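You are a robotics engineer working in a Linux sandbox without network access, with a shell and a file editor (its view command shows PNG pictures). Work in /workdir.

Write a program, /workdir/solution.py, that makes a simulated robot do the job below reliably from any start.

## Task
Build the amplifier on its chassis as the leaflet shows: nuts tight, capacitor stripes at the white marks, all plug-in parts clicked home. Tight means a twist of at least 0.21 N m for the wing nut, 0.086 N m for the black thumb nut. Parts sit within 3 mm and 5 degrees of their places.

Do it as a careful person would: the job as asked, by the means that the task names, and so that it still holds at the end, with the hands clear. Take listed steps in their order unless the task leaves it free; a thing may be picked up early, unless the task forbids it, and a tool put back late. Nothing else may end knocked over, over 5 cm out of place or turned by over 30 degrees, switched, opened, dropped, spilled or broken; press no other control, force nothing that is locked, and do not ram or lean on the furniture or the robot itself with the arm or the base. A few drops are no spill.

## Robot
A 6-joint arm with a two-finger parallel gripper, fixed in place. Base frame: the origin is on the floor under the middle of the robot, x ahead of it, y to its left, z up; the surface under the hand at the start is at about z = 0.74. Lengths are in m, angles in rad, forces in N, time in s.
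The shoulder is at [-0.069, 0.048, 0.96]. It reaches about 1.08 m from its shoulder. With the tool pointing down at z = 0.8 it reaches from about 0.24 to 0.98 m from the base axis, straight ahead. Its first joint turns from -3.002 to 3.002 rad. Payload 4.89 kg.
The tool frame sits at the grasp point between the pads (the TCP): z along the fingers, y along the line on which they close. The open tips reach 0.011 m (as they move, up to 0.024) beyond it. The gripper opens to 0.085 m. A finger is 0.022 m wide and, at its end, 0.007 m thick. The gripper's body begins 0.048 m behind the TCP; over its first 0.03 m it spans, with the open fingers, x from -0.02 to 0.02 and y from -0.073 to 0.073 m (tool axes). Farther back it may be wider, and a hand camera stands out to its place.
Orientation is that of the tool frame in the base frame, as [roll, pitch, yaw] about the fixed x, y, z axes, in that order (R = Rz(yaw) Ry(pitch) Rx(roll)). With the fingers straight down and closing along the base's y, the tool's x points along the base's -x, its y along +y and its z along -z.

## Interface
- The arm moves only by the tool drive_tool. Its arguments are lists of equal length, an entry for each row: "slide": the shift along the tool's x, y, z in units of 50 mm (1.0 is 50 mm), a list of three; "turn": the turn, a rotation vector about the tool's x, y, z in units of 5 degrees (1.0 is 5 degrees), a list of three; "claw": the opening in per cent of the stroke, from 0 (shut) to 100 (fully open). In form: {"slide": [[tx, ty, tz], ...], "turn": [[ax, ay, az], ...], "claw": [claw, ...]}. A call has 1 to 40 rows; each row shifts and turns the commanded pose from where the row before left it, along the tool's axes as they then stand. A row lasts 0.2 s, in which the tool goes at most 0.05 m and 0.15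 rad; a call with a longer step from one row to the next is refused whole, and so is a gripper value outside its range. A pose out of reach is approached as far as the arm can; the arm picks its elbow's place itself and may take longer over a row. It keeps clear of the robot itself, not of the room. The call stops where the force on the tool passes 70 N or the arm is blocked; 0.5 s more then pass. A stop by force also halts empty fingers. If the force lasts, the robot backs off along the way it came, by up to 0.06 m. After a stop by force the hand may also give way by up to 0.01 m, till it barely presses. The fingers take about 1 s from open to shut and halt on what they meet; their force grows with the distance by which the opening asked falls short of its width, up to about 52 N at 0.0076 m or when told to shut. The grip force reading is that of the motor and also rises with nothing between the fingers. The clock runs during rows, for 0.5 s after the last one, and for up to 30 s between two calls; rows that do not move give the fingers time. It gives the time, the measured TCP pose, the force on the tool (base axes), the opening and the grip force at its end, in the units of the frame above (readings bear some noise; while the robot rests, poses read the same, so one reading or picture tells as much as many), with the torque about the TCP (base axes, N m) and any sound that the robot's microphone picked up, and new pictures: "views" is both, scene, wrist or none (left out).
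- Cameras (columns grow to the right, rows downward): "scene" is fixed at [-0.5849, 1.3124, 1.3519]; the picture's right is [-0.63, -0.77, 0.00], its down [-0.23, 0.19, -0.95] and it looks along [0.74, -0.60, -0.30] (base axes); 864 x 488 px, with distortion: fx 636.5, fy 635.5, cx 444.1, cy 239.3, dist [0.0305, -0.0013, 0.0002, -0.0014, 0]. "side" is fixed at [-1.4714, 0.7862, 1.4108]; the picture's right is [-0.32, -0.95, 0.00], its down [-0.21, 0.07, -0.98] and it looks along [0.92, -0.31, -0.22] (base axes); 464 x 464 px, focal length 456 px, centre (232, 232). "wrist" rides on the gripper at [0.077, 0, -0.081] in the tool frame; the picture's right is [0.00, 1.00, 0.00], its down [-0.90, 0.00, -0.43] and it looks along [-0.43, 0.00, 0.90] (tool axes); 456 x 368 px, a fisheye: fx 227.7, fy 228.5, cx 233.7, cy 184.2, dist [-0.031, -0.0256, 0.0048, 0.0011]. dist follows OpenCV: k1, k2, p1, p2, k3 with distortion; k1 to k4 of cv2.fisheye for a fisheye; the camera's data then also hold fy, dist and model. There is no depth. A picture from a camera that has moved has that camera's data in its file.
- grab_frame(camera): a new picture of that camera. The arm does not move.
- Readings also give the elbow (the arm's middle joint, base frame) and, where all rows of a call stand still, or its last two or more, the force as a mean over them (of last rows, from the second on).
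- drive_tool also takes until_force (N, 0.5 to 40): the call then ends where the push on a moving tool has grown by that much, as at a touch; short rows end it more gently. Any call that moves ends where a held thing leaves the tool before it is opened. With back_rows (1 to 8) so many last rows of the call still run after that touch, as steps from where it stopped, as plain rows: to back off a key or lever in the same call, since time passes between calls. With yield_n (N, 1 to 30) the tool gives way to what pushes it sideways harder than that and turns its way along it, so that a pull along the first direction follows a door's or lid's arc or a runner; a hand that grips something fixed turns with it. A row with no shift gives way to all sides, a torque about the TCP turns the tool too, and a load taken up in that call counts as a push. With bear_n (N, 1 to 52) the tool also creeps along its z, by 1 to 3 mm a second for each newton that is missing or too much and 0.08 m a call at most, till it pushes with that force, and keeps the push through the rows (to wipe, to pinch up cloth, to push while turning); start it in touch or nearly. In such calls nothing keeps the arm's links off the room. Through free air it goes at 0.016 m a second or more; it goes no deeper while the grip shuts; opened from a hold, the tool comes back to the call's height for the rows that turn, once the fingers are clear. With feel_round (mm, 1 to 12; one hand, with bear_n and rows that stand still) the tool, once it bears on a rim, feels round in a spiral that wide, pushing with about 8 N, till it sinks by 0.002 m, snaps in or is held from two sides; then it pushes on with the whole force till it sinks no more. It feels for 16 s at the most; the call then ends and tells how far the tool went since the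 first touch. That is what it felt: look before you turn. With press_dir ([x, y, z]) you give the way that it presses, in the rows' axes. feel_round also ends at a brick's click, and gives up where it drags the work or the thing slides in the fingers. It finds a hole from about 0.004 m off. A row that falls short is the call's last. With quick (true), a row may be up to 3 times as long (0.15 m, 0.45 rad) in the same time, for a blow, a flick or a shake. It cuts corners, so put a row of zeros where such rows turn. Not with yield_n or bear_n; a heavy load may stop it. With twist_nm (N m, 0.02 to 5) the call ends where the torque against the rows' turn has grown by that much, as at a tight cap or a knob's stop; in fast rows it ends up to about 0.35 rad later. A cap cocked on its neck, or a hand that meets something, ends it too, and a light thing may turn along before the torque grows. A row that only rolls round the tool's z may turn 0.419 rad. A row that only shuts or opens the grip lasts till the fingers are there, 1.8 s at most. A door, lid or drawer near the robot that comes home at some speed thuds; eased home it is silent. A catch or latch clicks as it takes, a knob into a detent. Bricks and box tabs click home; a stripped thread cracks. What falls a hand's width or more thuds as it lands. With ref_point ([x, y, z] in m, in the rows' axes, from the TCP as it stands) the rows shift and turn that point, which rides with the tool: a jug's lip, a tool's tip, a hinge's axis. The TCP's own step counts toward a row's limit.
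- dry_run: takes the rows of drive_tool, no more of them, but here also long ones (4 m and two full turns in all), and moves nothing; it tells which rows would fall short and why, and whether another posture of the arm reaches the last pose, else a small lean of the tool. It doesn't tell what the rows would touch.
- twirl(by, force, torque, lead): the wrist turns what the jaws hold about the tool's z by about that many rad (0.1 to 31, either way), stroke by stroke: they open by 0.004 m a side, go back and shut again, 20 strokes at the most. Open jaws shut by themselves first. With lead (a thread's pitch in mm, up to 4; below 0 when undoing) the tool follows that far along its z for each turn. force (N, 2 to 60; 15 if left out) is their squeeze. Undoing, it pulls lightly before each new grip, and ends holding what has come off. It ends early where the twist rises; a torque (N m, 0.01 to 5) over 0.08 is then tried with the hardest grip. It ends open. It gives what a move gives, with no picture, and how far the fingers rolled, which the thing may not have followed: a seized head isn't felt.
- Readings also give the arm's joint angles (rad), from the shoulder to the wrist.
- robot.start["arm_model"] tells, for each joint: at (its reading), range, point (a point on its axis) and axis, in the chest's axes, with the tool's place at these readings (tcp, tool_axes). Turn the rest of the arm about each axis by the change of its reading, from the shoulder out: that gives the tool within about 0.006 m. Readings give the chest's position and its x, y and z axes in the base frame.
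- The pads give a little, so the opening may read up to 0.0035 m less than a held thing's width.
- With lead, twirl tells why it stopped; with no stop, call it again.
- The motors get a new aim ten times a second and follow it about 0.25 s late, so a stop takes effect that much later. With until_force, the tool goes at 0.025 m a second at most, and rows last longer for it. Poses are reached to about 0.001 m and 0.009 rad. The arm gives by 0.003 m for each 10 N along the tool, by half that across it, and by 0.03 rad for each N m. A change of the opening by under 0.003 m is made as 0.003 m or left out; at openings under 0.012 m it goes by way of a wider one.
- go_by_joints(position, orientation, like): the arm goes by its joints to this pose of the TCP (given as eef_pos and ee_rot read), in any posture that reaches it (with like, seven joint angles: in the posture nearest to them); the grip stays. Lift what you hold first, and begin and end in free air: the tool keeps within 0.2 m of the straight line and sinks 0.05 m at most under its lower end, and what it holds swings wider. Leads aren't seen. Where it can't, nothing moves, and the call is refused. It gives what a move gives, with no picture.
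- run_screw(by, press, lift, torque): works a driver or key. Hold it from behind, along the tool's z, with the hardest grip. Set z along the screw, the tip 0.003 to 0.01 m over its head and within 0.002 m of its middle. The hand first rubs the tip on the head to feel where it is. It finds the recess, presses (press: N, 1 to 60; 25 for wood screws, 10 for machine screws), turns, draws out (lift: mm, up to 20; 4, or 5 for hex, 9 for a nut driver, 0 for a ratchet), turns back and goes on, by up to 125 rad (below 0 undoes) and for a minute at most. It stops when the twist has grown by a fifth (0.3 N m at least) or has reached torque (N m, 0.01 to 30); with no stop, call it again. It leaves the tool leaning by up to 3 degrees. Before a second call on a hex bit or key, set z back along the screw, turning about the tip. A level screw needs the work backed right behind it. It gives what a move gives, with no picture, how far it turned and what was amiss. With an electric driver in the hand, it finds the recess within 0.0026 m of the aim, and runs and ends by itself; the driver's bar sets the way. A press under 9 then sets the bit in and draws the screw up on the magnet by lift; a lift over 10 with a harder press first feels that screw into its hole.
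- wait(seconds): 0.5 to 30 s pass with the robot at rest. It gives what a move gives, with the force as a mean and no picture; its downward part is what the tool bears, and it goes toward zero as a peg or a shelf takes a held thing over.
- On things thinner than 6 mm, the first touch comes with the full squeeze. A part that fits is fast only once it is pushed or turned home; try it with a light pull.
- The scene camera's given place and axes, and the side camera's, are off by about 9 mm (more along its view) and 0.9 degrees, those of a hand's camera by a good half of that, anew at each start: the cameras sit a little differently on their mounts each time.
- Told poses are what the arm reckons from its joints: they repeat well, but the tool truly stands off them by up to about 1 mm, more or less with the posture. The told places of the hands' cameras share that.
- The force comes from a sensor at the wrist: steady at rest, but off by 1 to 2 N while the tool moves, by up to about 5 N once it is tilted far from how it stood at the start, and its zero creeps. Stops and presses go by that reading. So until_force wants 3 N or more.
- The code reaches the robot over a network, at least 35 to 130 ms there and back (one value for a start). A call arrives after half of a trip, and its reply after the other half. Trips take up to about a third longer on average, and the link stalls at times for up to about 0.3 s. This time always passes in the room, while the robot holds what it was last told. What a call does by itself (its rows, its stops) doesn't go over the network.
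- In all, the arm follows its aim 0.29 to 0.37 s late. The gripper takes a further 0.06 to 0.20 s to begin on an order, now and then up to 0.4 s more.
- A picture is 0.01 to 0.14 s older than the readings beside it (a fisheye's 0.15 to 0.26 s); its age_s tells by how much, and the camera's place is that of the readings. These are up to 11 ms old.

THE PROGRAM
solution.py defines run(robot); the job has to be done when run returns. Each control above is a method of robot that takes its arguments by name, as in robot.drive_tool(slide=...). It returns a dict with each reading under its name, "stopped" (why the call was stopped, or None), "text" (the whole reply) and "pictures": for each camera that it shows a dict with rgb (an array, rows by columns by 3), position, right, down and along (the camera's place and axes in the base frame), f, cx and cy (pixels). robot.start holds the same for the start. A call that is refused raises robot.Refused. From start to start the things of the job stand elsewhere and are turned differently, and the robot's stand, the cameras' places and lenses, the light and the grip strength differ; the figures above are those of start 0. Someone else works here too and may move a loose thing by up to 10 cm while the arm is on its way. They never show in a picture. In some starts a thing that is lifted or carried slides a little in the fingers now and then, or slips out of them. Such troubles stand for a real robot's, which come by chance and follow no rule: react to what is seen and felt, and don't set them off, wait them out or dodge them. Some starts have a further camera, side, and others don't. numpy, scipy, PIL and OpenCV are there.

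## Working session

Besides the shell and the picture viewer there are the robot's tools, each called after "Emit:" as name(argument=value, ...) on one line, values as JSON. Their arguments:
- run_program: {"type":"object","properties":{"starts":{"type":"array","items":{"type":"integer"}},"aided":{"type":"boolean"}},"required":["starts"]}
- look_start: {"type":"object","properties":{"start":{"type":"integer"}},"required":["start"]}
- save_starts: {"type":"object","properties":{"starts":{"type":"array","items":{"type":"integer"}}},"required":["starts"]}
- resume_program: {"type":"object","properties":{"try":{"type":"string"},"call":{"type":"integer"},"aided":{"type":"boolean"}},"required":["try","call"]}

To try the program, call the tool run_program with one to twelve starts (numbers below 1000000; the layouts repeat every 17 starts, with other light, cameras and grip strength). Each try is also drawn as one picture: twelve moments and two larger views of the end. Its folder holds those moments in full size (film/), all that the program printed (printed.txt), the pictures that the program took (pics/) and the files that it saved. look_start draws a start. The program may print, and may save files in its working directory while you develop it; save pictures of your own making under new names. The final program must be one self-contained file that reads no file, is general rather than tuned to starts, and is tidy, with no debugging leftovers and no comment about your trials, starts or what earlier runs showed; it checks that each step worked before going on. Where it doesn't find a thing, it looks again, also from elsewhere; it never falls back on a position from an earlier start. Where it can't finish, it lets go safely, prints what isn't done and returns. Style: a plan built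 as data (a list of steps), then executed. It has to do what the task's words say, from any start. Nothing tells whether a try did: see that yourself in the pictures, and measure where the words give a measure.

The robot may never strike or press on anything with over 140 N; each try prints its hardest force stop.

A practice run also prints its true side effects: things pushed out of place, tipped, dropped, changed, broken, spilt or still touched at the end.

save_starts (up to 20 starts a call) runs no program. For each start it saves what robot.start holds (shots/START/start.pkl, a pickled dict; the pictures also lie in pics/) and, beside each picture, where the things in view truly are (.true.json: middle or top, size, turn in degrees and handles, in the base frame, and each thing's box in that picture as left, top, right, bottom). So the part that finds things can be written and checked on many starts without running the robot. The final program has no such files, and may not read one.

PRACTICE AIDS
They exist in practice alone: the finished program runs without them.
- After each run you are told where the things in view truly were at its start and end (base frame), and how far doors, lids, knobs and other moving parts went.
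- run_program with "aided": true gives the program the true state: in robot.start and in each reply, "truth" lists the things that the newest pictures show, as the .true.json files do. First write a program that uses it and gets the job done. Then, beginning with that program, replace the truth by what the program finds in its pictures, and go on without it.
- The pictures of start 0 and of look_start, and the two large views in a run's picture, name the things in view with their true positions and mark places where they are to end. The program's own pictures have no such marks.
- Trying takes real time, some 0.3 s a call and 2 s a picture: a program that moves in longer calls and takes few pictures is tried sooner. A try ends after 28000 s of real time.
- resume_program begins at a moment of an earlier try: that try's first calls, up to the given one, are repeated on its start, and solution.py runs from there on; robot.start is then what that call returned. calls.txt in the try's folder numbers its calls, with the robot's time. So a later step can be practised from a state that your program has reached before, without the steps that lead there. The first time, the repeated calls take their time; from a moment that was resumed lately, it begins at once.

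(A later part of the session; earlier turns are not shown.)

Emit:
run_program(starts=[62,63,64,65,66,67,68,69,70,71,72,73], aided=true)

```text
start 62: the program ran to its end; ended at 2461 s after 1006 calls; force stops 0; side effects: none; picture: runs/045_start62/film.png
truly, at the start (base frame, m): rubber pad middle [0.23, 0.688, 0.762], turned -33.0 degrees; ring transformer middle [0.35, 0.393, 0.755], turned -19.0 degrees; clamp disc middle [0.277, 0.76, 0.762], turned -33.0 degrees; green main board middle [0.885, 0.45, 0.753], turned 165.0 degrees; wing nut middle [0.299, 0.626, 0.748], turned -40.0 degrees; black thumb nut middle [0.106, 0.68, 0.748], turned 133.0 degrees; black thumb nut middle [0.199, 0.796, 0.748], turned -76.0 degrees; yellow fuse cover middle [0.768, 0.024, 0.749], turned -132.0 degrees; blue relay middle [0.228, 0.584, 0.746], turned 36.0 degrees; striped capacitor middle [0.673, 0.021, 0.752], turned -141.0 degrees; striped capacitor middle [0.752, 0.264, 0.752], turned 137.0 degrees; red amplifier card middle [0.865, 0.136, 0.747], turned -42.0 degrees; red amplifier card middle [0.806, 0.259, 0.747], turned 0.0 degrees; blue control board middle [0.437, 0.18, 0.755], turned 98.0 degrees; grey ribbed knob middle [0.911, 0.245, 0.748], turned -138.0 degrees; grey ribbed knob middle [0.629, 0.046, 0.748], turned 157.0 degrees
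truly, at the end (base frame, m): rubber pad middle [0.257, 0.583, 0.742], turned -13.0 degrees; ring transformer middle [0.31, 0.417, 0.755], turned -17.0 degrees; clamp disc middle [0.346, 0.679, 0.742], turned -16.0 degrees; green main board middle [0.616, 0.465, 0.792], turned -87.0 degrees; wing nut middle [0.303, 0.624, 0.748], turned -35.0 degrees; black thumb nut middle [0.106, 0.68, 0.748], turned 133.0 degrees; black thumb nut middle [0.259, 0.501, 0.75], turned -9.0 degrees; yellow fuse cover middle [0.427, 0.329, 0.749], turned -150.0 degrees; blue relay middle [0.168, 0.566, 0.754], turned -60.0 degrees; striped capacitor middle [0.673, 0.021, 0.752], turned -141.0 degrees; striped capacitor middle [0.772, 0.067, 0.76], turned -152.0 degrees; red amplifier card middle [0.584, 0.147, 0.747], turned 0.0 degrees; red amplifier card middle [0.806, 0.259, 0.747], turned 0.0 degrees; blue control board middle [0.483, 0.236, 0.755], turned 0.0 degrees; grey ribbed knob middle [0.713, 0.331, 0.748], turned -130.0 degrees; grey ribbed knob middle [0.629, 0.046, 0.748], turned 157.0 degrees
['wing nut', 'fuse', '+', '+', '+', '+', '+', '+', '+', '+', '+', '+', '+', 'main board']

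start 63: the program ran to its end; ended at 2622 s after 1067 calls; force stops 0; side effects: amp fuse rest tipped; picture: runs/045_start63/film.png
truly, at the start (base frame, m): rubber pad middle [0.112, 0.638, 0.762], turned -59.0 degrees; ring transformer middle [0.263, 0.284, 0.755], turned 4.0 degrees; clamp disc middle [0.185, 0.683, 0.762], turned -59.0 degrees; green main board middle [0.795, 0.31, 0.753], turned -138.0 degrees; wing nut middle [0.406, 0.635, 0.746], turned 20.0 degrees; black thumb nut middle [0.211, 0.613, 0.748], turned 51.0 degrees; black thumb nut middle [0.268, 0.642, 0.748], turned -63.0 degrees; yellow fuse cover middle [0.733, 0.069, 0.749], turned -32.0 degrees; blue relay middle [0.262, 0.744, 0.746], turned -146.0 degrees; striped capacitor middle [0.518, 0.077, 0.752], turned -62.0 degrees; striped capacitor middle [0.596, 0.1, 0.752], turned 71.0 degrees; red amplifier card middle [0.249, 0.4, 0.747], turned 43.0 degrees; red amplifier card middle [0.681, 0.222, 0.747], turned 6.0 degrees; blue control board middle [0.657, 0.347, 0.755], turned -137.0 degrees; grey ribbed knob middle [0.758, 0.127, 0.748], turned 78.0 degrees; grey ribbed knob middle [0.719, 0.146, 0.748], turned 66.0 degrees
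truly, at the end (base frame, m): rubber pad middle [0.012, 0.578, 0.742], turned -32.0 degrees; ring transformer middle [0.176, 0.444, 0.755], turned 39.0 degrees; clamp disc middle [0.106, 0.515, 0.742], turned -125.0 degrees; green main board middle [0.765, 0.327, 0.753], turned -130.0 degrees; wing nut middle [0.429, 0.628, 0.746], turned -46.0 degrees; black thumb nut middle [0.211, 0.613, 0.748], turned 51.0 degrees; black thumb nut middle [0.197, 0.53, 0.75], turned 128.0 degrees; white ceramic fuse middle [0.622, 0.005, 0.743], turned 61.0 degrees; white ceramic fuse middle [0.666, 0.066, 0.754], turned -64.0 degrees; yellow fuse cover middle [0.292, 0.618, 0.749], turned 30.0 degrees; blue relay middle [0.338, 0.685, 0.754], turned 150.0 degrees; striped capacitor middle [0.518, 0.077, 0.752], turned -62.0 degrees; striped capacitor middle [0.617, 0.079, 0.76], turned -178.0 degrees; red amplifier card middle [0.551, 0.508, 0.747], turned -150.0 degrees; red amplifier card middle [0.676, 0.215, 0.747], turned 14.0 degrees; blue control board middle [0.661, 0.392, 0.755], turned -150.0 degrees
['+', '+', '+', 'wing nut', '+', '+', '+', '+', '+', '+', '+', '+', 'fuse', 'main board']

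start 64: the program ran to its end; ended at 2610 s after 1128 calls; force stops 0; side effects: none; picture: runs/045_start64/film.png
truly, at the start (base frame, m): rubber pad middle [0.204, 0.677, 0.762], turned -48.0 degrees; ring transformer middle [0.37, 0.784, 0.755], turned -68.0 degrees; clamp disc middle [0.268, 0.735, 0.762], turned -48.0 degrees; green main board middle [0.925, 0.377, 0.753], turned -133.0 degrees; wing nut middle [0.31, 0.68, 0.746], turned 130.0 degrees; black thumb nut middle [0.136, 0.485, 0.748], turned -146.0 degrees; black thumb nut middle [0.122, 0.63, 0.75], turned -35.0 degrees; yellow fuse cover middle [0.727, 0.334, 0.749], turned -148.0 degrees; blue relay middle [0.184, 0.595, 0.746], turned 36.0 degrees; striped capacitor middle [0.614, 0.167, 0.752], turned -55.0 degrees; striped capacitor middle [0.552, 0.234, 0.752], turned 17.0 degrees; red amplifier card middle [0.817, 0.125, 0.747], turned -159.0 degrees; red amplifier card middle [0.73, 0.06, 0.747], turned -50.0 degrees; blue control board middle [0.43, 0.186, 0.755], turned -47.0 degrees; grey ribbed knob middle [0.673, 0.271, 0.748], turned -99.0 degrees; grey ribbed knob middle [0.701, 0.413, 0.748], turned 28.0 degrees
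truly, at the end (base frame, m): rubber pad middle [0.101, 0.641, 0.742], turned -92.0 degrees; ring transformer middle [0.313, 0.419, 0.755], turned -118.0 degrees; clamp disc middle [0.236, 0.508, 0.742], turned -97.0 degrees; green main board middle [0.923, 0.377, 0.753], turned -134.0 degrees; wing nut middle [0.311, 0.674, 0.746], turned 136.0 degrees; black thumb nut middle [0.141, 0.517, 0.75], turned -50.0 degrees; black thumb nut middle [0.134, 0.624, 0.75], turned -39.0 degrees; white ceramic fuse middle [0.752, 0.34, 0.751], turned 54.0 degrees; white ceramic fuse middle [0.725, 0.355, 0.75], turned 70.0 degrees; yellow fuse cover middle [0.725, 0.326, 0.756], turned 28.0 degrees; blue relay middle [0.177, 0.581, 0.754], turned 60.0 degrees; striped capacitor middle [0.614, 0.167, 0.752], turned -55.0 degrees; striped capacitor middle [0.511, 0.144, 0.76], turned -28.0 degrees; red amplifier card middle [0.817, 0.125, 0.747], turned -159.0 degrees; red amplifier card middle [0.7, 0.086, 0.747], turned 30.0 degrees; blue control board middle [0.444, 0.241, 0.755], turned 179.0 degrees
['+', '+', '+', '+', '+', '-', '+', '+', '+', '+', 'grey knob', 'fuse', '+', 'main board']

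start 65: the program ran to its end; ended at 2517 s after 1029 calls; force stops 0; side effects: none; picture: runs/045_start65/film.png
truly, at the start (base frame, m): rubber pad middle [0.12, 0.582, 0.762], turned -44.0 degrees; ring transformer middle [0.29, 0.796, 0.755], turned -180.0 degrees; clamp disc middle [0.18, 0.645, 0.762], turned -44.0 degrees; green main board middle [0.818, 0.35, 0.753], turned -158.0 degrees; wing nut middle [0.163, 0.494, 0.746], turned 69.0 degrees; black thumb nut middle [0.068, 0.616, 0.748], turned -27.0 degrees; black thumb nut middle [0.197, 0.768, 0.75], turned -11.0 degrees; yellow fuse cover middle [0.717, 0.189, 0.749], turned 146.0 degrees; blue relay middle [0.237, 0.682, 0.746], turned -168.0 degrees; striped capacitor middle [0.61, 0.002, 0.752], turned 173.0 degrees; striped capacitor middle [0.56, 0.066, 0.752], turned 68.0 degrees; red amplifier card middle [0.289, 0.326, 0.747], turned -86.0 degrees; red amplifier card middle [0.543, 0.485, 0.747], turned -39.0 degrees; blue control board middle [0.329, 0.211, 0.755], turned 129.0 degrees; grey ribbed knob middle [0.555, -0.104, 0.748], turned 76.0 degrees; grey ribbed knob middle [0.446, 0.196, 0.748], turned 103.0 degrees
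truly, at the end (base frame, m): rubber pad middle [0.05, 0.494, 0.742], turned -26.0 degrees; ring transformer middle [0.219, 0.542, 0.755], turned -155.0 degrees; clamp disc middle [0.214, 0.633, 0.748], turned -41.0 degrees; green main board middle [0.816, 0.341, 0.753], turned -60.0 degrees; wing nut middle [0.156, 0.477, 0.746], turned -27.0 degrees; black thumb nut middle [0.068, 0.616, 0.748], turned -27.0 degrees; black thumb nut middle [0.325, 0.649, 0.75], turned -157.0 degrees; white ceramic fuse middle [0.692, 0.088, 0.746], turned 70.0 degrees; yellow fuse cover middle [0.716, 0.188, 0.749], turned 147.0 degrees; blue relay middle [0.409, 0.65, 0.754], turned -120.0 degrees; striped capacitor middle [0.524, -0.022, 0.76], turned 179.0 degrees; striped capacitor middle [0.56, 0.066, 0.752], turned 68.0 degrees; red amplifier card middle [0.289, 0.326, 0.747], turned -86.0 degrees; red amplifier card middle [0.52, 0.54, 0.747], turned -60.0 degrees; blue control board middle [0.636, -0.043, 0.755], turned 150.0 degrees; grey ribbed knob middle [0.648, 0.399, 0.748], turned 81.0 degrees
['+', 'wing nut', 'clamp disc', '+', 'fuse', '+', '+', '+', '+', '+', '-', '+', '+', '+']

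start 66: the program ran to its end; ended at 2545 s after 1000 calls; force stops 0; side effects: none; picture: runs/045_start66/film.png
truly, at the start (base frame, m): rubber pad middle [0.185, 0.609, 0.762], turned -41.0 degrees; ring transformer middle [0.261, 0.787, 0.755], turned 78.0 degrees; clamp disc middle [0.242, 0.673, 0.762], turned -41.0 degrees; green main board middle [0.862, 0.278, 0.753], turned 36.0 degrees; wing nut middle [0.413, 0.607, 0.746], turned 8.0 degrees; black thumb nut middle [0.13, 0.555, 0.748], turned -15.0 degrees; black thumb nut middle [0.157, 0.713, 0.748], turned -172.0 degrees; yellow fuse cover middle [0.686, 0.186, 0.749], turned -51.0 degrees; blue relay middle [0.059, 0.477, 0.746], turned 30.0 degrees; striped capacitor middle [0.38, 0.13, 0.752], turned 136.0 degrees; striped capacitor middle [0.588, 0.054, 0.752], turned 65.0 degrees; red amplifier card middle [0.597, 0.44, 0.747], turned -85.0 degrees; red amplifier card middle [0.723, 0.386, 0.747], turned -145.0 degrees; blue control board middle [0.535, 0.482, 0.755], turned 144.0 degrees; grey ribbed knob middle [0.5, 0.12, 0.748], turned 61.0 degrees; grey ribbed knob middle [0.612, 0.317, 0.748], turned -100.0 degrees
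truly, at the end (base frame, m): rubber pad middle [0.201, 0.598, 0.758], turned -45.0 degrees; ring transformer middle [0.163, 0.453, 0.755], turned 35.0 degrees; clamp disc middle [0.267, 0.641, 0.747], turned -59.0 degrees; green main board middle [-0.018, 0.576, 0.753], turned -60.0 degrees; wing nut middle [0.432, 0.568, 0.748], turned 107.0 degrees; black thumb nut middle [0.13, 0.555, 0.748], turned -15.0 degrees; black thumb nut middle [0.353, 0.651, 0.75], turned -67.0 degrees; yellow fuse cover middle [0.697, 0.173, 0.749], turned 90.0 degrees; blue relay middle [0.051, 0.462, 0.754], turned -30.0 degrees; striped capacitor middle [0.38, 0.13, 0.752], turned 136.0 degrees; striped capacitor middle [0.548, 0.045, 0.76], turned -150.0 degrees; red amplifier card middle [0.597, 0.44, 0.747], turned -85.0 degrees; red amplifier card middle [0.702, 0.363, 0.747], turned 120.0 degrees; blue control board middle [0.601, -0.07, 0.755], turned -30.0 degrees; grey ribbed knob middle [0.501, 0.109, 0.748], turned 37.0 degrees; orange ribbed knob middle [0.618, 0.109, 0.748], turned -53.0 degrees
['wing nut', '+', '+', '+', '+', 'fuse', 'clamp disc', '+', 'rubber pad', '+', '+', '+', '+', '+']

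start 67: the program ran to its end; ended at 3112 s after 1229 calls; force stops 0; side effects: none; picture: runs/045_start67/film.png
truly, at the start (base frame, m): rubber pad middle [0.464, 0.326, 0.762], turned -92.0 degrees; ring transformer middle [0.383, -0.145, 0.755], turned -95.0 degrees; clamp disc middle [0.55, 0.324, 0.762], turned -92.0 degrees; green main board middle [0.812, -0.285, 0.753], turned 175.0 degrees; wing nut middle [0.674, 0.129, 0.746], turned 108.0 degrees; black thumb nut middle [0.296, 0.348, 0.748], turned 165.0 degrees; black thumb nut middle [0.624, 0.276, 0.75], turned -118.0 degrees; yellow fuse cover middle [0.718, -0.478, 0.749], turned -133.0 degrees; blue relay middle [0.682, 0.204, 0.746], turned 138.0 degrees; striped capacitor middle [0.397, -0.306, 0.752], turned -23.0 degrees; striped capacitor middle [0.611, -0.283, 0.752], turned 16.0 degrees; red amplifier card middle [0.408, 0.017, 0.747], turned -111.0 degrees; red amplifier card middle [0.675, -0.158, 0.747], turned -6.0 degrees; blue control board middle [0.509, -0.377, 0.755], turned -26.0 degrees; grey ribbed knob middle [0.605, -0.403, 0.748], turned -157.0 degrees; grey ribbed knob middle [0.407, -0.435, 0.748], turned 113.0 degrees
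truly, at the end (base frame, m): rubber pad middle [0.646, 0.439, 0.742], turned 165.0 degrees; ring transformer middle [0.706, 0.335, 0.755], turned 66.0 degrees; clamp disc middle [0.52, 0.23, 0.742], turned 173.0 degrees; green main board middle [0.637, -0.113, 0.789], turned -129.0 degrees; wing nut middle [0.703, 0.255, 0.746], turned 101.0 degrees; black thumb nut middle [0.366, 0.346, 0.75], turned 52.0 degrees; black thumb nut middle [0.624, 0.276, 0.75], turned -118.0 degrees; white ceramic fuse middle [0.525, -0.309, 0.743], turned -69.0 degrees; white ceramic fuse middle [0.332, -0.384, 0.743], turned -60.0 degrees; yellow fuse cover middle [0.64, -0.415, 0.749], turned 29.0 degrees; blue relay middle [0.671, 0.216, 0.754], turned -60.0 degrees; striped capacitor middle [0.397, -0.306, 0.752], turned -23.0 degrees; striped capacitor middle [0.623, -0.25, 0.76], turned 150.0 degrees; red amplifier card middle [0.408, 0.017, 0.747], turned -111.0 degrees; red amplifier card middle [0.694, 0.009, 0.747], turned 90.0 degrees; blue control board middle [0.516, -0.363, 0.76], turned -159.0 degrees
/workdir/src/p50_find.py:81: RuntimeWarning: invalid value encountered in divide
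  return cv2.matchTemplate(np.ascontiguousarray(picture), np.float32(mask / mask.sum()),
['+', '+', '+', '+', '+', '+', 'grey knob', '+', '+', 'wing nut', '+', 'fuse cover', '+', 'main board']

start 68: the program ran to its end; ended at 3601 s after 1331 calls; force stops 0; side effects: none; picture: runs/045_start68/film.png
truly, at the start (base frame, m): rubber pad middle [0.188, 0.711, 0.762], turned -45.0 degrees; ring transformer middle [0.245, 0.638, 0.755], turned -162.0 degrees; clamp disc middle [0.249, 0.772, 0.762], turned -45.0 degrees; green main board middle [0.842, 0.391, 0.753], turned -62.0 degrees; wing nut middle [0.322, 0.713, 0.746], turned 117.0 degrees; black thumb nut middle [0.174, 0.502, 0.748], turned 6.0 degrees; black thumb nut middle [0.165, 0.828, 0.748], turned 57.0 degrees; yellow fuse cover middle [0.662, 0.101, 0.749], turned 117.0 degrees; blue relay middle [0.267, 0.927, 0.746], turned -96.0 degrees; striped capacitor middle [0.643, 0.248, 0.752], turned 25.0 degrees; striped capacitor middle [0.765, 0.268, 0.752], turned -144.0 degrees; red amplifier card middle [0.336, 0.428, 0.747], turned 20.0 degrees; red amplifier card middle [0.557, 0.215, 0.747], turned -19.0 degrees; blue control board middle [0.298, 0.273, 0.755], turned -132.0 degrees; grey ribbed knob middle [0.838, 0.158, 0.748], turned 65.0 degrees; grey ribbed knob middle [0.508, 0.158, 0.748], turned -86.0 degrees
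truly, at the end (base frame, m): rubber pad middle [0.066, 0.69, 0.742], turned -21.0 degrees; ring transformer middle [0.203, 0.579, 0.755], turned -172.0 degrees; clamp disc middle [0.306, 0.697, 0.742], turned -47.0 degrees; green main board middle [0.596, 0.481, 0.792], turned -50.0 degrees; wing nut middle [0.293, 0.606, 0.748], turned 50.0 degrees; black thumb nut middle [0.254, 0.495, 0.75], turned -83.0 degrees; black thumb nut middle [0.165, 0.828, 0.748], turned 57.0 degrees; white ceramic fuse middle [0.406, 0.347, 0.753], turned -60.0 degrees; white ceramic fuse middle [0.432, 0.365, 0.753], turned -60.0 degrees; yellow fuse cover middle [0.618, 0.131, 0.749], turned 90.0 degrees; blue relay middle [0.132, 0.616, 0.754], turned -120.0 degrees; striped capacitor middle [0.643, 0.248, 0.752], turned 25.0 degrees; striped capacitor middle [0.732, 0.28, 0.753], turned -144.0 degrees; red amplifier card middle [0.336, 0.428, 0.747], turned 20.0 degrees; red amplifier card middle [0.523, 0.203, 0.747], turned 119.0 degrees; blue control board middle [0.669, 0.398, 0.755], turned 31.0 degrees
['+', '+', '+', 'orange knob', '+', '+', '+', '+', '+', '+', 'wing nut', 'capacitor', '+', 'main board']

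start 69: the program ran to its end; ended at 2828 s after 1127 calls; force stops 0; side effects: none; picture: runs/045_start69/film.png
truly, at the start (base frame, m): rubber pad middle [0.301, 0.594, 0.762], turned -54.0 degrees; ring transformer middle [0.352, 0.395, 0.755], turned -1.0 degrees; clamp disc middle [0.371, 0.645, 0.762], turned -54.0 degrees; green main board middle [0.985, 0.293, 0.753], turned 98.0 degrees; wing nut middle [0.439, 0.622, 0.746], turned 25.0 degrees; black thumb nut middle [0.286, 0.523, 0.748], turned -171.0 degrees; black thumb nut middle [0.188, 0.499, 0.748], turned -159.0 degrees; yellow fuse cover middle [0.556, 0.229, 0.749], turned 11.0 degrees; blue relay middle [0.371, 0.539, 0.746], turned 98.0 degrees; striped capacitor middle [0.768, 0.152, 0.752], turned 40.0 degrees; striped capacitor middle [0.784, 0.216, 0.752], turned -96.0 degrees; red amplifier card middle [0.727, 0.266, 0.747], turned 141.0 degrees; red amplifier card middle [0.477, 0.274, 0.747], turned 97.0 degrees; blue control board middle [0.612, -0.007, 0.755], turned -30.0 degrees; grey ribbed knob middle [0.896, 0.117, 0.748], turned 97.0 degrees; grey ribbed knob middle [0.868, 0.087, 0.748], turned 3.0 degrees
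truly, at the end (base frame, m): rubber pad middle [0.179, 0.595, 0.742], turned -164.0 degrees; ring transformer middle [0.349, 0.378, 0.755], turned 49.0 degrees; clamp disc middle [0.359, 0.528, 0.742], turned -129.0 degrees; green main board middle [0.576, 0.38, 0.773], turned -46.0 degrees; wing nut middle [0.428, 0.654, 0.746], turned 23.0 degrees; black thumb nut middle [0.313, 0.477, 0.75], turned 112.0 degrees; black thumb nut middle [0.188, 0.499, 0.748], turned -159.0 degrees; white ceramic fuse middle [0.646, 0.253, 0.756], turned -59.0 degrees; white ceramic fuse middle [0.653, 0.278, 0.743], turned -133.0 degrees; yellow fuse cover middle [0.551, 0.176, 0.749], turned 90.0 degrees; blue relay middle [0.243, 0.426, 0.754], turned -30.0 degrees; striped capacitor middle [0.741, 0.134, 0.753], turned -146.0 degrees; striped capacitor middle [0.794, -0.012, 0.76], turned 52.0 degrees; red amplifier card middle [0.541, 0.073, 0.747], turned 180.0 degrees; red amplifier card middle [0.477, 0.274, 0.747], turned 97.0 degrees; blue control board middle [0.636, 0.017, 0.755], turned -91.0 degrees
['+', '+', '+', 'fuse', '+', 'wing nut', '+', '+', '+', 'grey knob', '+', '+', '+', 'main board']

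start 70: the program ran to its end; ended at 3270 s after 1255 calls; force stops 0; side effects: none; picture: runs/045_start70/film.png
truly, at the start (base frame, m): rubber pad middle [0.339, 0.521, 0.762], turned -24.0 degrees; ring transformer middle [0.306, 0.374, 0.755], turned -64.0 degrees; clamp disc middle [0.374, 0.599, 0.762], turned -24.0 degrees; green main board middle [0.936, 0.368, 0.753], turned 166.0 degrees; wing nut middle [0.462, 0.641, 0.746], turned 99.0 degrees; black thumb nut middle [0.249, 0.459, 0.748], turned -46.0 degrees; black thumb nut middle [0.243, 0.522, 0.748], turned 9.0 degrees; yellow fuse cover middle [0.88, 0.181, 0.749], turned 69.0 degrees; blue relay middle [0.288, 0.671, 0.746], turned -2.0 degrees; striped capacitor middle [0.569, -0.028, 0.752], turned 135.0 degrees; striped capacitor middle [0.805, 0.243, 0.76], turned -116.0 degrees; red amplifier card middle [0.407, 0.275, 0.747], turned 64.0 degrees; red amplifier card middle [0.788, 0.089, 0.747], turned 126.0 degrees; blue control board middle [0.725, 0.23, 0.755], turned -69.0 degrees; disc rest middle [0.357, 0.56, 0.75], turned -24.0 degrees; amplifier chassis middle [0.527, 0.385, 0.767], turned -45.0 degrees
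truly, at the end (base frame, m): rubber pad middle [0.147, 0.474, 0.742], turned 44.0 degrees; ring transformer middle [0.3, 0.391, 0.755], turned -57.0 degrees; clamp disc middle [0.201, 0.598, 0.742], turned 58.0 degrees; green main board middle [0.537, 0.334, 0.782], turned -53.0 degrees; wing nut middle [0.487, 0.649, 0.748], turned 110.0 degrees; black thumb nut middle [0.24, 0.445, 0.75], turned 9.0 degrees; black thumb nut middle [0.243, 0.522, 0.748], turned 9.0 degrees; white ceramic fuse middle [0.783, 0.14, 0.743], turned -89.0 degrees; white ceramic fuse middle [0.821, 0.097, 0.753], turned -31.0 degrees; yellow fuse cover middle [0.49, 0.165, 0.749], turned 90.0 degrees; blue relay middle [0.279, 0.653, 0.754], turned -90.0 degrees; striped capacitor middle [0.569, -0.028, 0.752], turned 135.0 degrees; striped capacitor middle [0.519, 0.053, 0.76], turned -51.0 degrees; red amplifier card middle [0.407, 0.275, 0.747], turned 64.0 degrees; red amplifier card middle [0.739, 0.044, 0.747], turned 180.0 degrees; blue control board middle [0.678, -0.078, 0.755], turned 150.0 degrees
['+', '+', 'wing nut', '+', '+', '+', '+', '+', '+', '+', '+', '+', '+', 'main board']

start 71: the program ran to its end; ended at 2822 s after 1106 calls; force stops 0; side effects: none; picture: runs/045_start71/film.png
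truly, at the start (base frame, m): rubber pad middle [0.489, 0.307, 0.762], turned -111.0 degrees; ring transformer middle [0.647, 0.182, 0.755], turned -93.0 degrees; clamp disc middle [0.57, 0.276, 0.762], turned -111.0 degrees; green main board middle [0.736, -0.478, 0.753], turned 89.0 degrees; wing nut middle [0.484, 0.179, 0.746], turned 107.0 degrees; black thumb nut middle [0.315, 0.367, 0.748], turned -108.0 degrees; black thumb nut middle [0.392, 0.389, 0.748], turned 93.0 degrees; white ceramic fuse middle [0.346, -0.523, 0.753], turned -51.0 degrees; white ceramic fuse middle [0.371, -0.503, 0.753], turned -51.0 degrees; yellow fuse cover middle [0.616, -0.277, 0.749], turned 13.0 degrees; blue relay middle [0.356, 0.182, 0.746], turned 15.0 degrees; striped capacitor middle [0.424, -0.391, 0.752], turned 122.0 degrees; striped capacitor middle [0.717, -0.24, 0.752], turned 43.0 degrees; red amplifier card middle [0.4, -0.124, 0.747], turned -25.0 degrees; red amplifier card middle [0.384, -0.205, 0.747], turned -110.0 degrees; blue control board middle [0.565, -0.468, 0.755], turned -77.0 degrees
truly, at the end (base frame, m): rubber pad middle [0.366, 0.456, 0.742], turned -114.0 degrees; ring transformer middle [0.592, 0.181, 0.755], turned -100.0 degrees; clamp disc middle [0.635, 0.372, 0.742], turned 157.0 degrees; green main board middle [0.775, -0.402, 0.753], turned 60.0 degrees; wing nut middle [0.503, 0.131, 0.748], turned 111.0 degrees; black thumb nut middle [0.488, 0.134, 0.747], turned 128.0 degrees; black thumb nut middle [0.487, 0.195, 0.75], turned 119.0 degrees; yellow fuse cover middle [0.63, -0.294, 0.749], turned -120.0 degrees; blue relay middle [0.392, 0.331, 0.754], turned 30.0 degrees; striped capacitor middle [0.416, -0.41, 0.76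], turned 179.0 degrees; striped capacitor middle [0.717, -0.24, 0.752], turned 43.0 degrees; red amplifier card middle [0.7, -0.154, 0.747], turned 150.0 degrees; red amplifier card middle [0.384, -0.205, 0.747], turned -110.0 degrees; blue control board middle [0.567, -0.498, 0.755], turned -60.0 degrees; grey ribbed knob middle [0.826, -0.164, 0.748], turned 113.0 degrees; grey ribbed knob middle [0.586, -0.384, 0.748], turned -147.0 degrees
['+', '+', '+', 'fuse', '+', '+', '+', '+', '+', '+', '+', 'wing nut', '+', '+']

start 72: the program ran to its end; ended at 3034 s after 1141 calls; force stops 0; side effects: amp nut1 on the floor; picture: runs/045_start72/film.png
truly, at the start (base frame, m): rubber pad middle [0.274, 0.678, 0.762], turned -25.0 degrees; ring transformer middle [0.203, 0.608, 0.755], turned 113.0 degrees; clamp disc middle [0.31, 0.756, 0.762], turned -25.0 degrees; green main board middle [0.956, 0.499, 0.753], turned 10.0 degrees; wing nut middle [0.284, 0.834, 0.746], turned 4.0 degrees; black thumb nut middle [0.096, 0.652, 0.748], turned -140.0 degrees; black thumb nut middle [0.144, 0.723, 0.748], turned 135.0 degrees; yellow fuse cover middle [0.888, 0.202, 0.749], turned -19.0 degrees; blue relay middle [0.32, 0.623, 0.746], turned -147.0 degrees; striped capacitor middle [0.816, 0.33, 0.76], turned 8.0 degrees; striped capacitor middle [0.767, 0.293, 0.76], turned -80.0 degrees; red amplifier card middle [0.384, 0.494, 0.747], turned 174.0 degrees; red amplifier card middle [0.701, 0.317, 0.75], turned 42.0 degrees; blue control board middle [0.741, 0.391, 0.755], turned -35.0 degrees; grey ribbed knob middle [0.431, 0.219, 0.748], turned 91.0 degrees; grey ribbed knob middle [0.551, 0.252, 0.748], turned -53.0 degrees
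truly, at the end (base frame, m): 
['+', 'fuse', '+', '+', '+', '+', 'wing nut', 'capacitor', '+', '+', '+', '+', '+', 'main board']

start 73: the program ran to its end; ended at 2639 s after 1038 calls; force stops 0; side effects: amp nut2 is still touched; picture: runs/045_start73/film.png
truly, at the start (base frame, m): rubber pad middle [0.268, 0.56, 0.762], turned -41.0 degrees; ring transformer middle [0.177, 0.472, 0.755], turned -150.0 degrees; clamp disc middle [0.325, 0.625, 0.762], turned -41.0 degrees; green main board middle [0.901, 0.312, 0.753], turned 123.0 degrees; wing nut middle [0.545, 0.545, 0.746], turned 64.0 degrees; black thumb nut middle [0.09, 0.598, 0.748], turned -25.0 degrees; black thumb nut middle [0.211, 0.421, 0.748], turned -135.0 degrees; yellow fuse cover middle [0.721, -0.078, 0.749], turned 110.0 degrees; blue relay middle [0.42, 0.632, 0.746], turned 101.0 degrees; striped capacitor middle [0.709, 0.118, 0.752], turned 43.0 degrees; striped capacitor middle [0.838, 0.134, 0.752], turned -49.0 degrees; red amplifier card middle [0.84, -0.038, 0.747], turned -73.0 degrees; red amplifier card middle [0.728, 0.034, 0.747], turned 87.0 degrees; blue control board middle [0.445, 0.186, 0.755], turned -40.0 degrees; grey ribbed knob middle [0.561, 0.115, 0.748], turned 44.0 degrees; grey ribbed knob middle [0.468, 0.096, 0.748], turned -168.0 degrees
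truly, at the end (base frame, m): rubber pad middle [0.336, 0.505, 0.742], turned -138.0 degrees; ring transformer middle [0.177, 0.48, 0.755], turned 125.0 degrees; clamp disc middle [0.271, 0.412, 0.742], turned -6.0 degrees; green main board middle [0.66, 0.334, 0.79], turned -116.0 degrees; wing nut middle [0.383, 0.554, 0.746], turned -26.0 degrees; black thumb nut middle [0.09, 0.598, 0.748], turned -25.0 degrees; black thumb nut middle [-0.052, 0.114, 0.15], turned 153.0 degrees; white ceramic fuse middle [0.63, 0.056, 0.749], turned -90.0 degrees; white ceramic fuse middle [0.641, 0.056, 0.753], turned -90.0 degrees; yellow fuse cover middle [0.421, 0.286, 0.749], turned 120.0 degrees; blue relay middle [0.441, 0.632, 0.754], turned 150.0 degrees; striped capacitor middle [0.707, 0.12, 0.752], turned 136.0 degrees; striped capacitor middle [0.743, 0.027, 0.76], turned -125.0 degrees; red amplifier card middle [0.84, -0.038, 0.747], turned -73.0 degrees; red amplifier card middle [0.548, 0.017, 0.747], turned -90.0 degrees; blue control board middle [0.477, 0.194, 0.755], turned 0.0 degrees
['thumb nut', '+', '+', '+', '+', '+', '+', 'wing nut', '+', '+', '+', '+', '+', 'main board']
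```

```bash
cd /workdir && cat > dev/sec.py <<'E'
import sys,glob,re
pat,name=sys.argv[1],sys.argv[2]; only=len(sys.argv)>3
for f in sorted(glob.glob(f'/workdir/runs/{pat}/log.txt')):
    for s in re.split(r'\n(?=\d+ == )',open(f).read()):
        h=s.split('\n')[0]
        if name in h and '==' in h and (not only or 'False' in s):
            print('#',f.split('/')[-2])
            L=s.split('\n'); k=next((i for i,l in enumerate(L) if 'FALL' in l),0) if only else 0
            for l in L[k:k+int(sys.argv[3]) if only else None]:
                if re.search(r'  (sink|hover)|arm stopped|TEST DROP',l): continue
                l=re.sub(r'examine [a-z ]+->[a-z ]+ merit','ex',l); l=re.sub(r'moved \[[^]]*\] ','',l); l=re.sub(r'\.\d(?=[],])','',l) if 'FALL' in l else l
                print(l[:150])
E
python dev/sec.py '045*' 'wing nut' 9
```

```text
# 045_start62
62   FALL at [-117, -0, 141] truly [([-227, -33, 7], 0)]
68  ex 0.53 at [-354.0, 43.4, 16.8] z [-0.8, -0.0, 0.6]  | true lamp disc d[-8.7, 8.2, -4.5] tilt 0
68 !! Setback: there is no room to grip the wing nut.
74  ex 0.22 at [-349.1, 37.3, 23.2] z [-0.9, -0.1, -0.5] DOUBT | true lamp disc d[-9.6, 0.5, 1.9] tilt 0
82   FALL at [-117, -0, 141] truly [([-227, -33, 7], 0)]
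89  ex 0.38 at [-338.9, 42.8, 17.7] z [-0.9, 0.0, -0.5]  | true lamp disc d[1.5, -2.9, -3.6] tilt 0
89 !! Setback: there is no room to grip the wing nut.
90 RESULT wing nut False
# 045_start63
253   FALL at [-115, 145, 63] truly [([-144, 158, 5], 90)]
259  ex 0.84 at [-144.8, 157.8, 5.3] z [-0.3, 1.0, 0.0]  | true wing nut d[-0.5, -0.0, -0.2] tilt 90
259  take cost -0.55 lean 1/1 w32 tip [-1.5, 4.8, 15.5]
265   stop: stopped in row 1: the held thing left the tool; the commande [0.7, -0.5, 0.8] 0.0227
267 !! Setback: the fingers did not close on the wing nut.
274  ex 0.85 at [-143.0, 158.1, 6.1] z [-0.3, 1.0, -0.0]  | true wing nut d[-0.1, -0.1, 0.6] tilt 90
274  take cost -0.72 lean 0/0 w32 tip [-1.4, 4.8, 13.5]
280   stop: stopped in row 1: the held thing left the tool; the commande [0.1, -0.4, 2.1] 0.0205
282 !! Setback: the fingers did not close on the wing nut.
# 045_start65
124   FALL at [-221, -114, 57] truly [([-227, -140, 6], 124)]
130  ex 0.66 at [-227.1, -141.2, 5.3] z [0.0, 0.8, -0.6]  | true wing nut d[0.0, -0.7, -0.7] tilt 124
130 !! Setback: there is no room to grip the wing nut.
137  ex 0.68 at [-227.3, -141.3, 5.6] z [0.0, 0.8, -0.5]  | true wing nut d[-0.1, -0.6, -0.4] tilt 124
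137 !! Setback: there is no room to grip the wing nut.
138 RESULT wing nut False
# 045_start66
62   FALL at [-231, 110, 148] truly [([-96, 117, 7], 0)]
68  ex 0.33 at [-298.3, 55.7, 13.8] z [0.7, 0.5, -0.5] DOUBT | true lamp disc d[4.4, -5.5, -8.0] tilt 0
75  ex 0.50 at [122.7, 141.9, 10.6] z [-0.0, 1.0, -0.0]  | true fier card d[7.5, -9.9, 3.8] tilt 90
75 !! Setback: there is no room to grip the wing nut.
82  ex 0.62 at [120.3, 144.3, 6.1] z [-0.3, 1.0, -0.0]  | true fier card d[7.6, -6.4, -0.7] tilt 90
82 !! Setback: there is no room to grip the wing nut.
83 RESULT wing nut False
# 045_start67
834   FALL at [-410, 90, 68] truly [([-254, 162, 6], 90)]
841  ex 0.42 at [-234.4, -35.0, 1.9] z [-0.1, 0.9, -0.5]  | true lamp disc d[-14.6, 5.4, -0.4] tilt 0
841 !! Setback: there is no room to grip the wing nut.
848  ex 0.44 at [-244.3, -27.6, 4.4] z [-0.2, 1.0, 0.1]  | true lamp disc d[-7.2, 15.3, 2.1] tilt 0
848 !! Setback: there is no room to grip the wing nut.
849 RESULT wing nut False
# 045_start68
915   FALL at [-170, -62, 81] truly [([-171, -53, 8], 180)]
921  ex 0.76 at [-171.6, -53.1, 7.9] z [-0.0, -0.0, -1.0]  | true wing nut d[-0.3, 0.5, -0.4] tilt 180
921 !! Setback: there is no room to grip the wing nut.
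928  ex 0.65 at [-171.6, -53.3, 7.9] z [0.0, 0.0, -1.0]  | true wing nut d[-0.5, 0.4, -0.4] tilt 180
928 !! Setback: there is no room to grip the wing nut.
929 RESULT wing nut False
# 045_start69
525   FALL at [-219, 54, 59] truly [([-259, 77, 5], 124)]
532  ex 0.39 at [-291.1, 26.3, 7.9] z [-0.0, -0.0, 1.0]  | true lamp disc d[-1.4, -4.7, -13.7] tilt 0
532 !! Setback: there is no room to grip the wing nut.
539  ex 0.35 at [-284.7, 19.8, 12.1] z [0.8, 0.6, -0.0] DOUBT | true lamp disc d[-1.4, -13.9, -9.5] tilt 0
547   FALL at [-219, 54, 59] truly [([-259, 77, 5], 124)]
553  ex 0.39 at [-294.4, 27.8, 17.5] z [0.8, 0.3, -0.5]  | true lamp disc d[-2.6, -1.3, -4.1] tilt 0
553 !! Setback: there is no room to grip the wing nut.
554 RESULT wing nut False
# 045_start70
323   FALL at [-207, 136, 69] truly [([-214, 164, 7], 0)]
329  ex 0.30 at [-259.8, 49.6, 10.2] z [0.1, 1.0, 0.1] DOUBT | true lamp disc d[-0.3, 0.8, -11.1] tilt 0
337  ex 0.29 at [-258.6, 50.1, 14.6] z [-0.5, -0.0, -0.9] DOUBT | true lamp disc d[0.9, 0.3, -6.7] tilt 0
343  ex 0.18 at [-108.8, -50.6, 7.6] z [-0.1, 1.0, -0.1] DOUBT 
367  ex 0.33 at [-257.6, 45.3, 18.4] z [0.9, 0.5, 0.0] DOUBT | true lamp disc d[-1.8, -3.8, -3.0] tilt 0
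373  ex 0.50 at [-9.6, -146.0, 8.7] z [-0.0, 1.0, 0.1]  | true fier card d[5.1, 9.5, 2.3] tilt 90
373 !! Setback: there is no room to grip the wing nut.
380  ex 0.80 at [-6.5, -152.7, 6.1] z [0.3, 1.0, 0.0]  | true fier card d[2.4, 2.6, -0.3] tilt 90
380 !! Setback: there is no room to grip the wing nut.
# 045_start71
886   FALL at [-118, -1, 140] truly [([-180, -34, 7], 0)]
892  ex 0.34 at [-86.8, 205.9, 7.9] z [0.0, 0.0, 1.0] DOUBT 
898  ex -0.12 at [-100.6, 183.5, 14.1] z [0.4, 0.2, -0.9] DOUBT 
904  ex 0.35 at [-90.8, 218.2, 6.1] z [0.3, 1.0, 0.0] DOUBT 
922  ex 0.00 at [-111.5, 304.6, 6.1] z [0.3, 1.0, 0.0] DOUBT 
922 draw need at least one array to concatenate
922  ex 0.00 at [-226.0, 315.4, 7.9] z [0.0, 0.0, -1.0] DOUBT 
922 draw need at least one array to concatenate
922  ex 0.00 at [-176.4, 293.7, 7.9] z [0.0, 0.0, -1.0] DOUBT 
# 045_start72
527   FALL at [-394, -69, 79] truly [([-361, 16, 5], 90)]
533  ex 0.33 at [-169.0, -189.2, 6.1] z [0.3, 1.0, 0.0] DOUBT | true lamp disc d[-5.8, -13.5, 4.6] tilt 0
539  ex 0.31 at [-159.3, -175.0, 6.1] z [0.3, 1.0, 0.0] DOUBT | true lamp disc d[11.0, -10.4, 4.6] tilt 0
545  ex 0.44 at [-137.7, 178.0, 6.1] z [-0.3, 1.0, 0.0]  
545 !! Setback: there is no room to grip the wing nut.
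552  ex 0.43 at [-130.1, 183.8, 7.9] z [0.0, 0.0, 1.0]  
552 !! Setback: there is no room to grip the wing nut.
553 RESULT wing nut False
# 045_start73
615   FALL at [-85, 108, 92] truly [([-48, 113, 6], 90)]
621  ex 0.76 at [-47.3, 113.4, 6.1] z [-0.3, 1.0, -0.0]  | true wing nut d[0.9, -0.5, 0.1] tilt 90
621  take cost -0.71 lean 0/0 w32 tip [1.4, -4.8, 13.5]
649  ex 0.89 at [-218.7, 24.4, 6.1] z [-0.3, 1.0, -0.0]  | true wing nut d[0.6, -0.5, 0.1] tilt 90
649  take cost 0.20 lean 45/31 w32 tip [0.5, -1.9, 7.0]
658 !! Setback: the fingers did not close on the wing nut.
665  ex 0.89 at [-217.8, 25.1, 6.1] z [-0.3, 1.0, -0.0]  | true wing nut d[0.8, 0.4, 0.1] tilt 90
```

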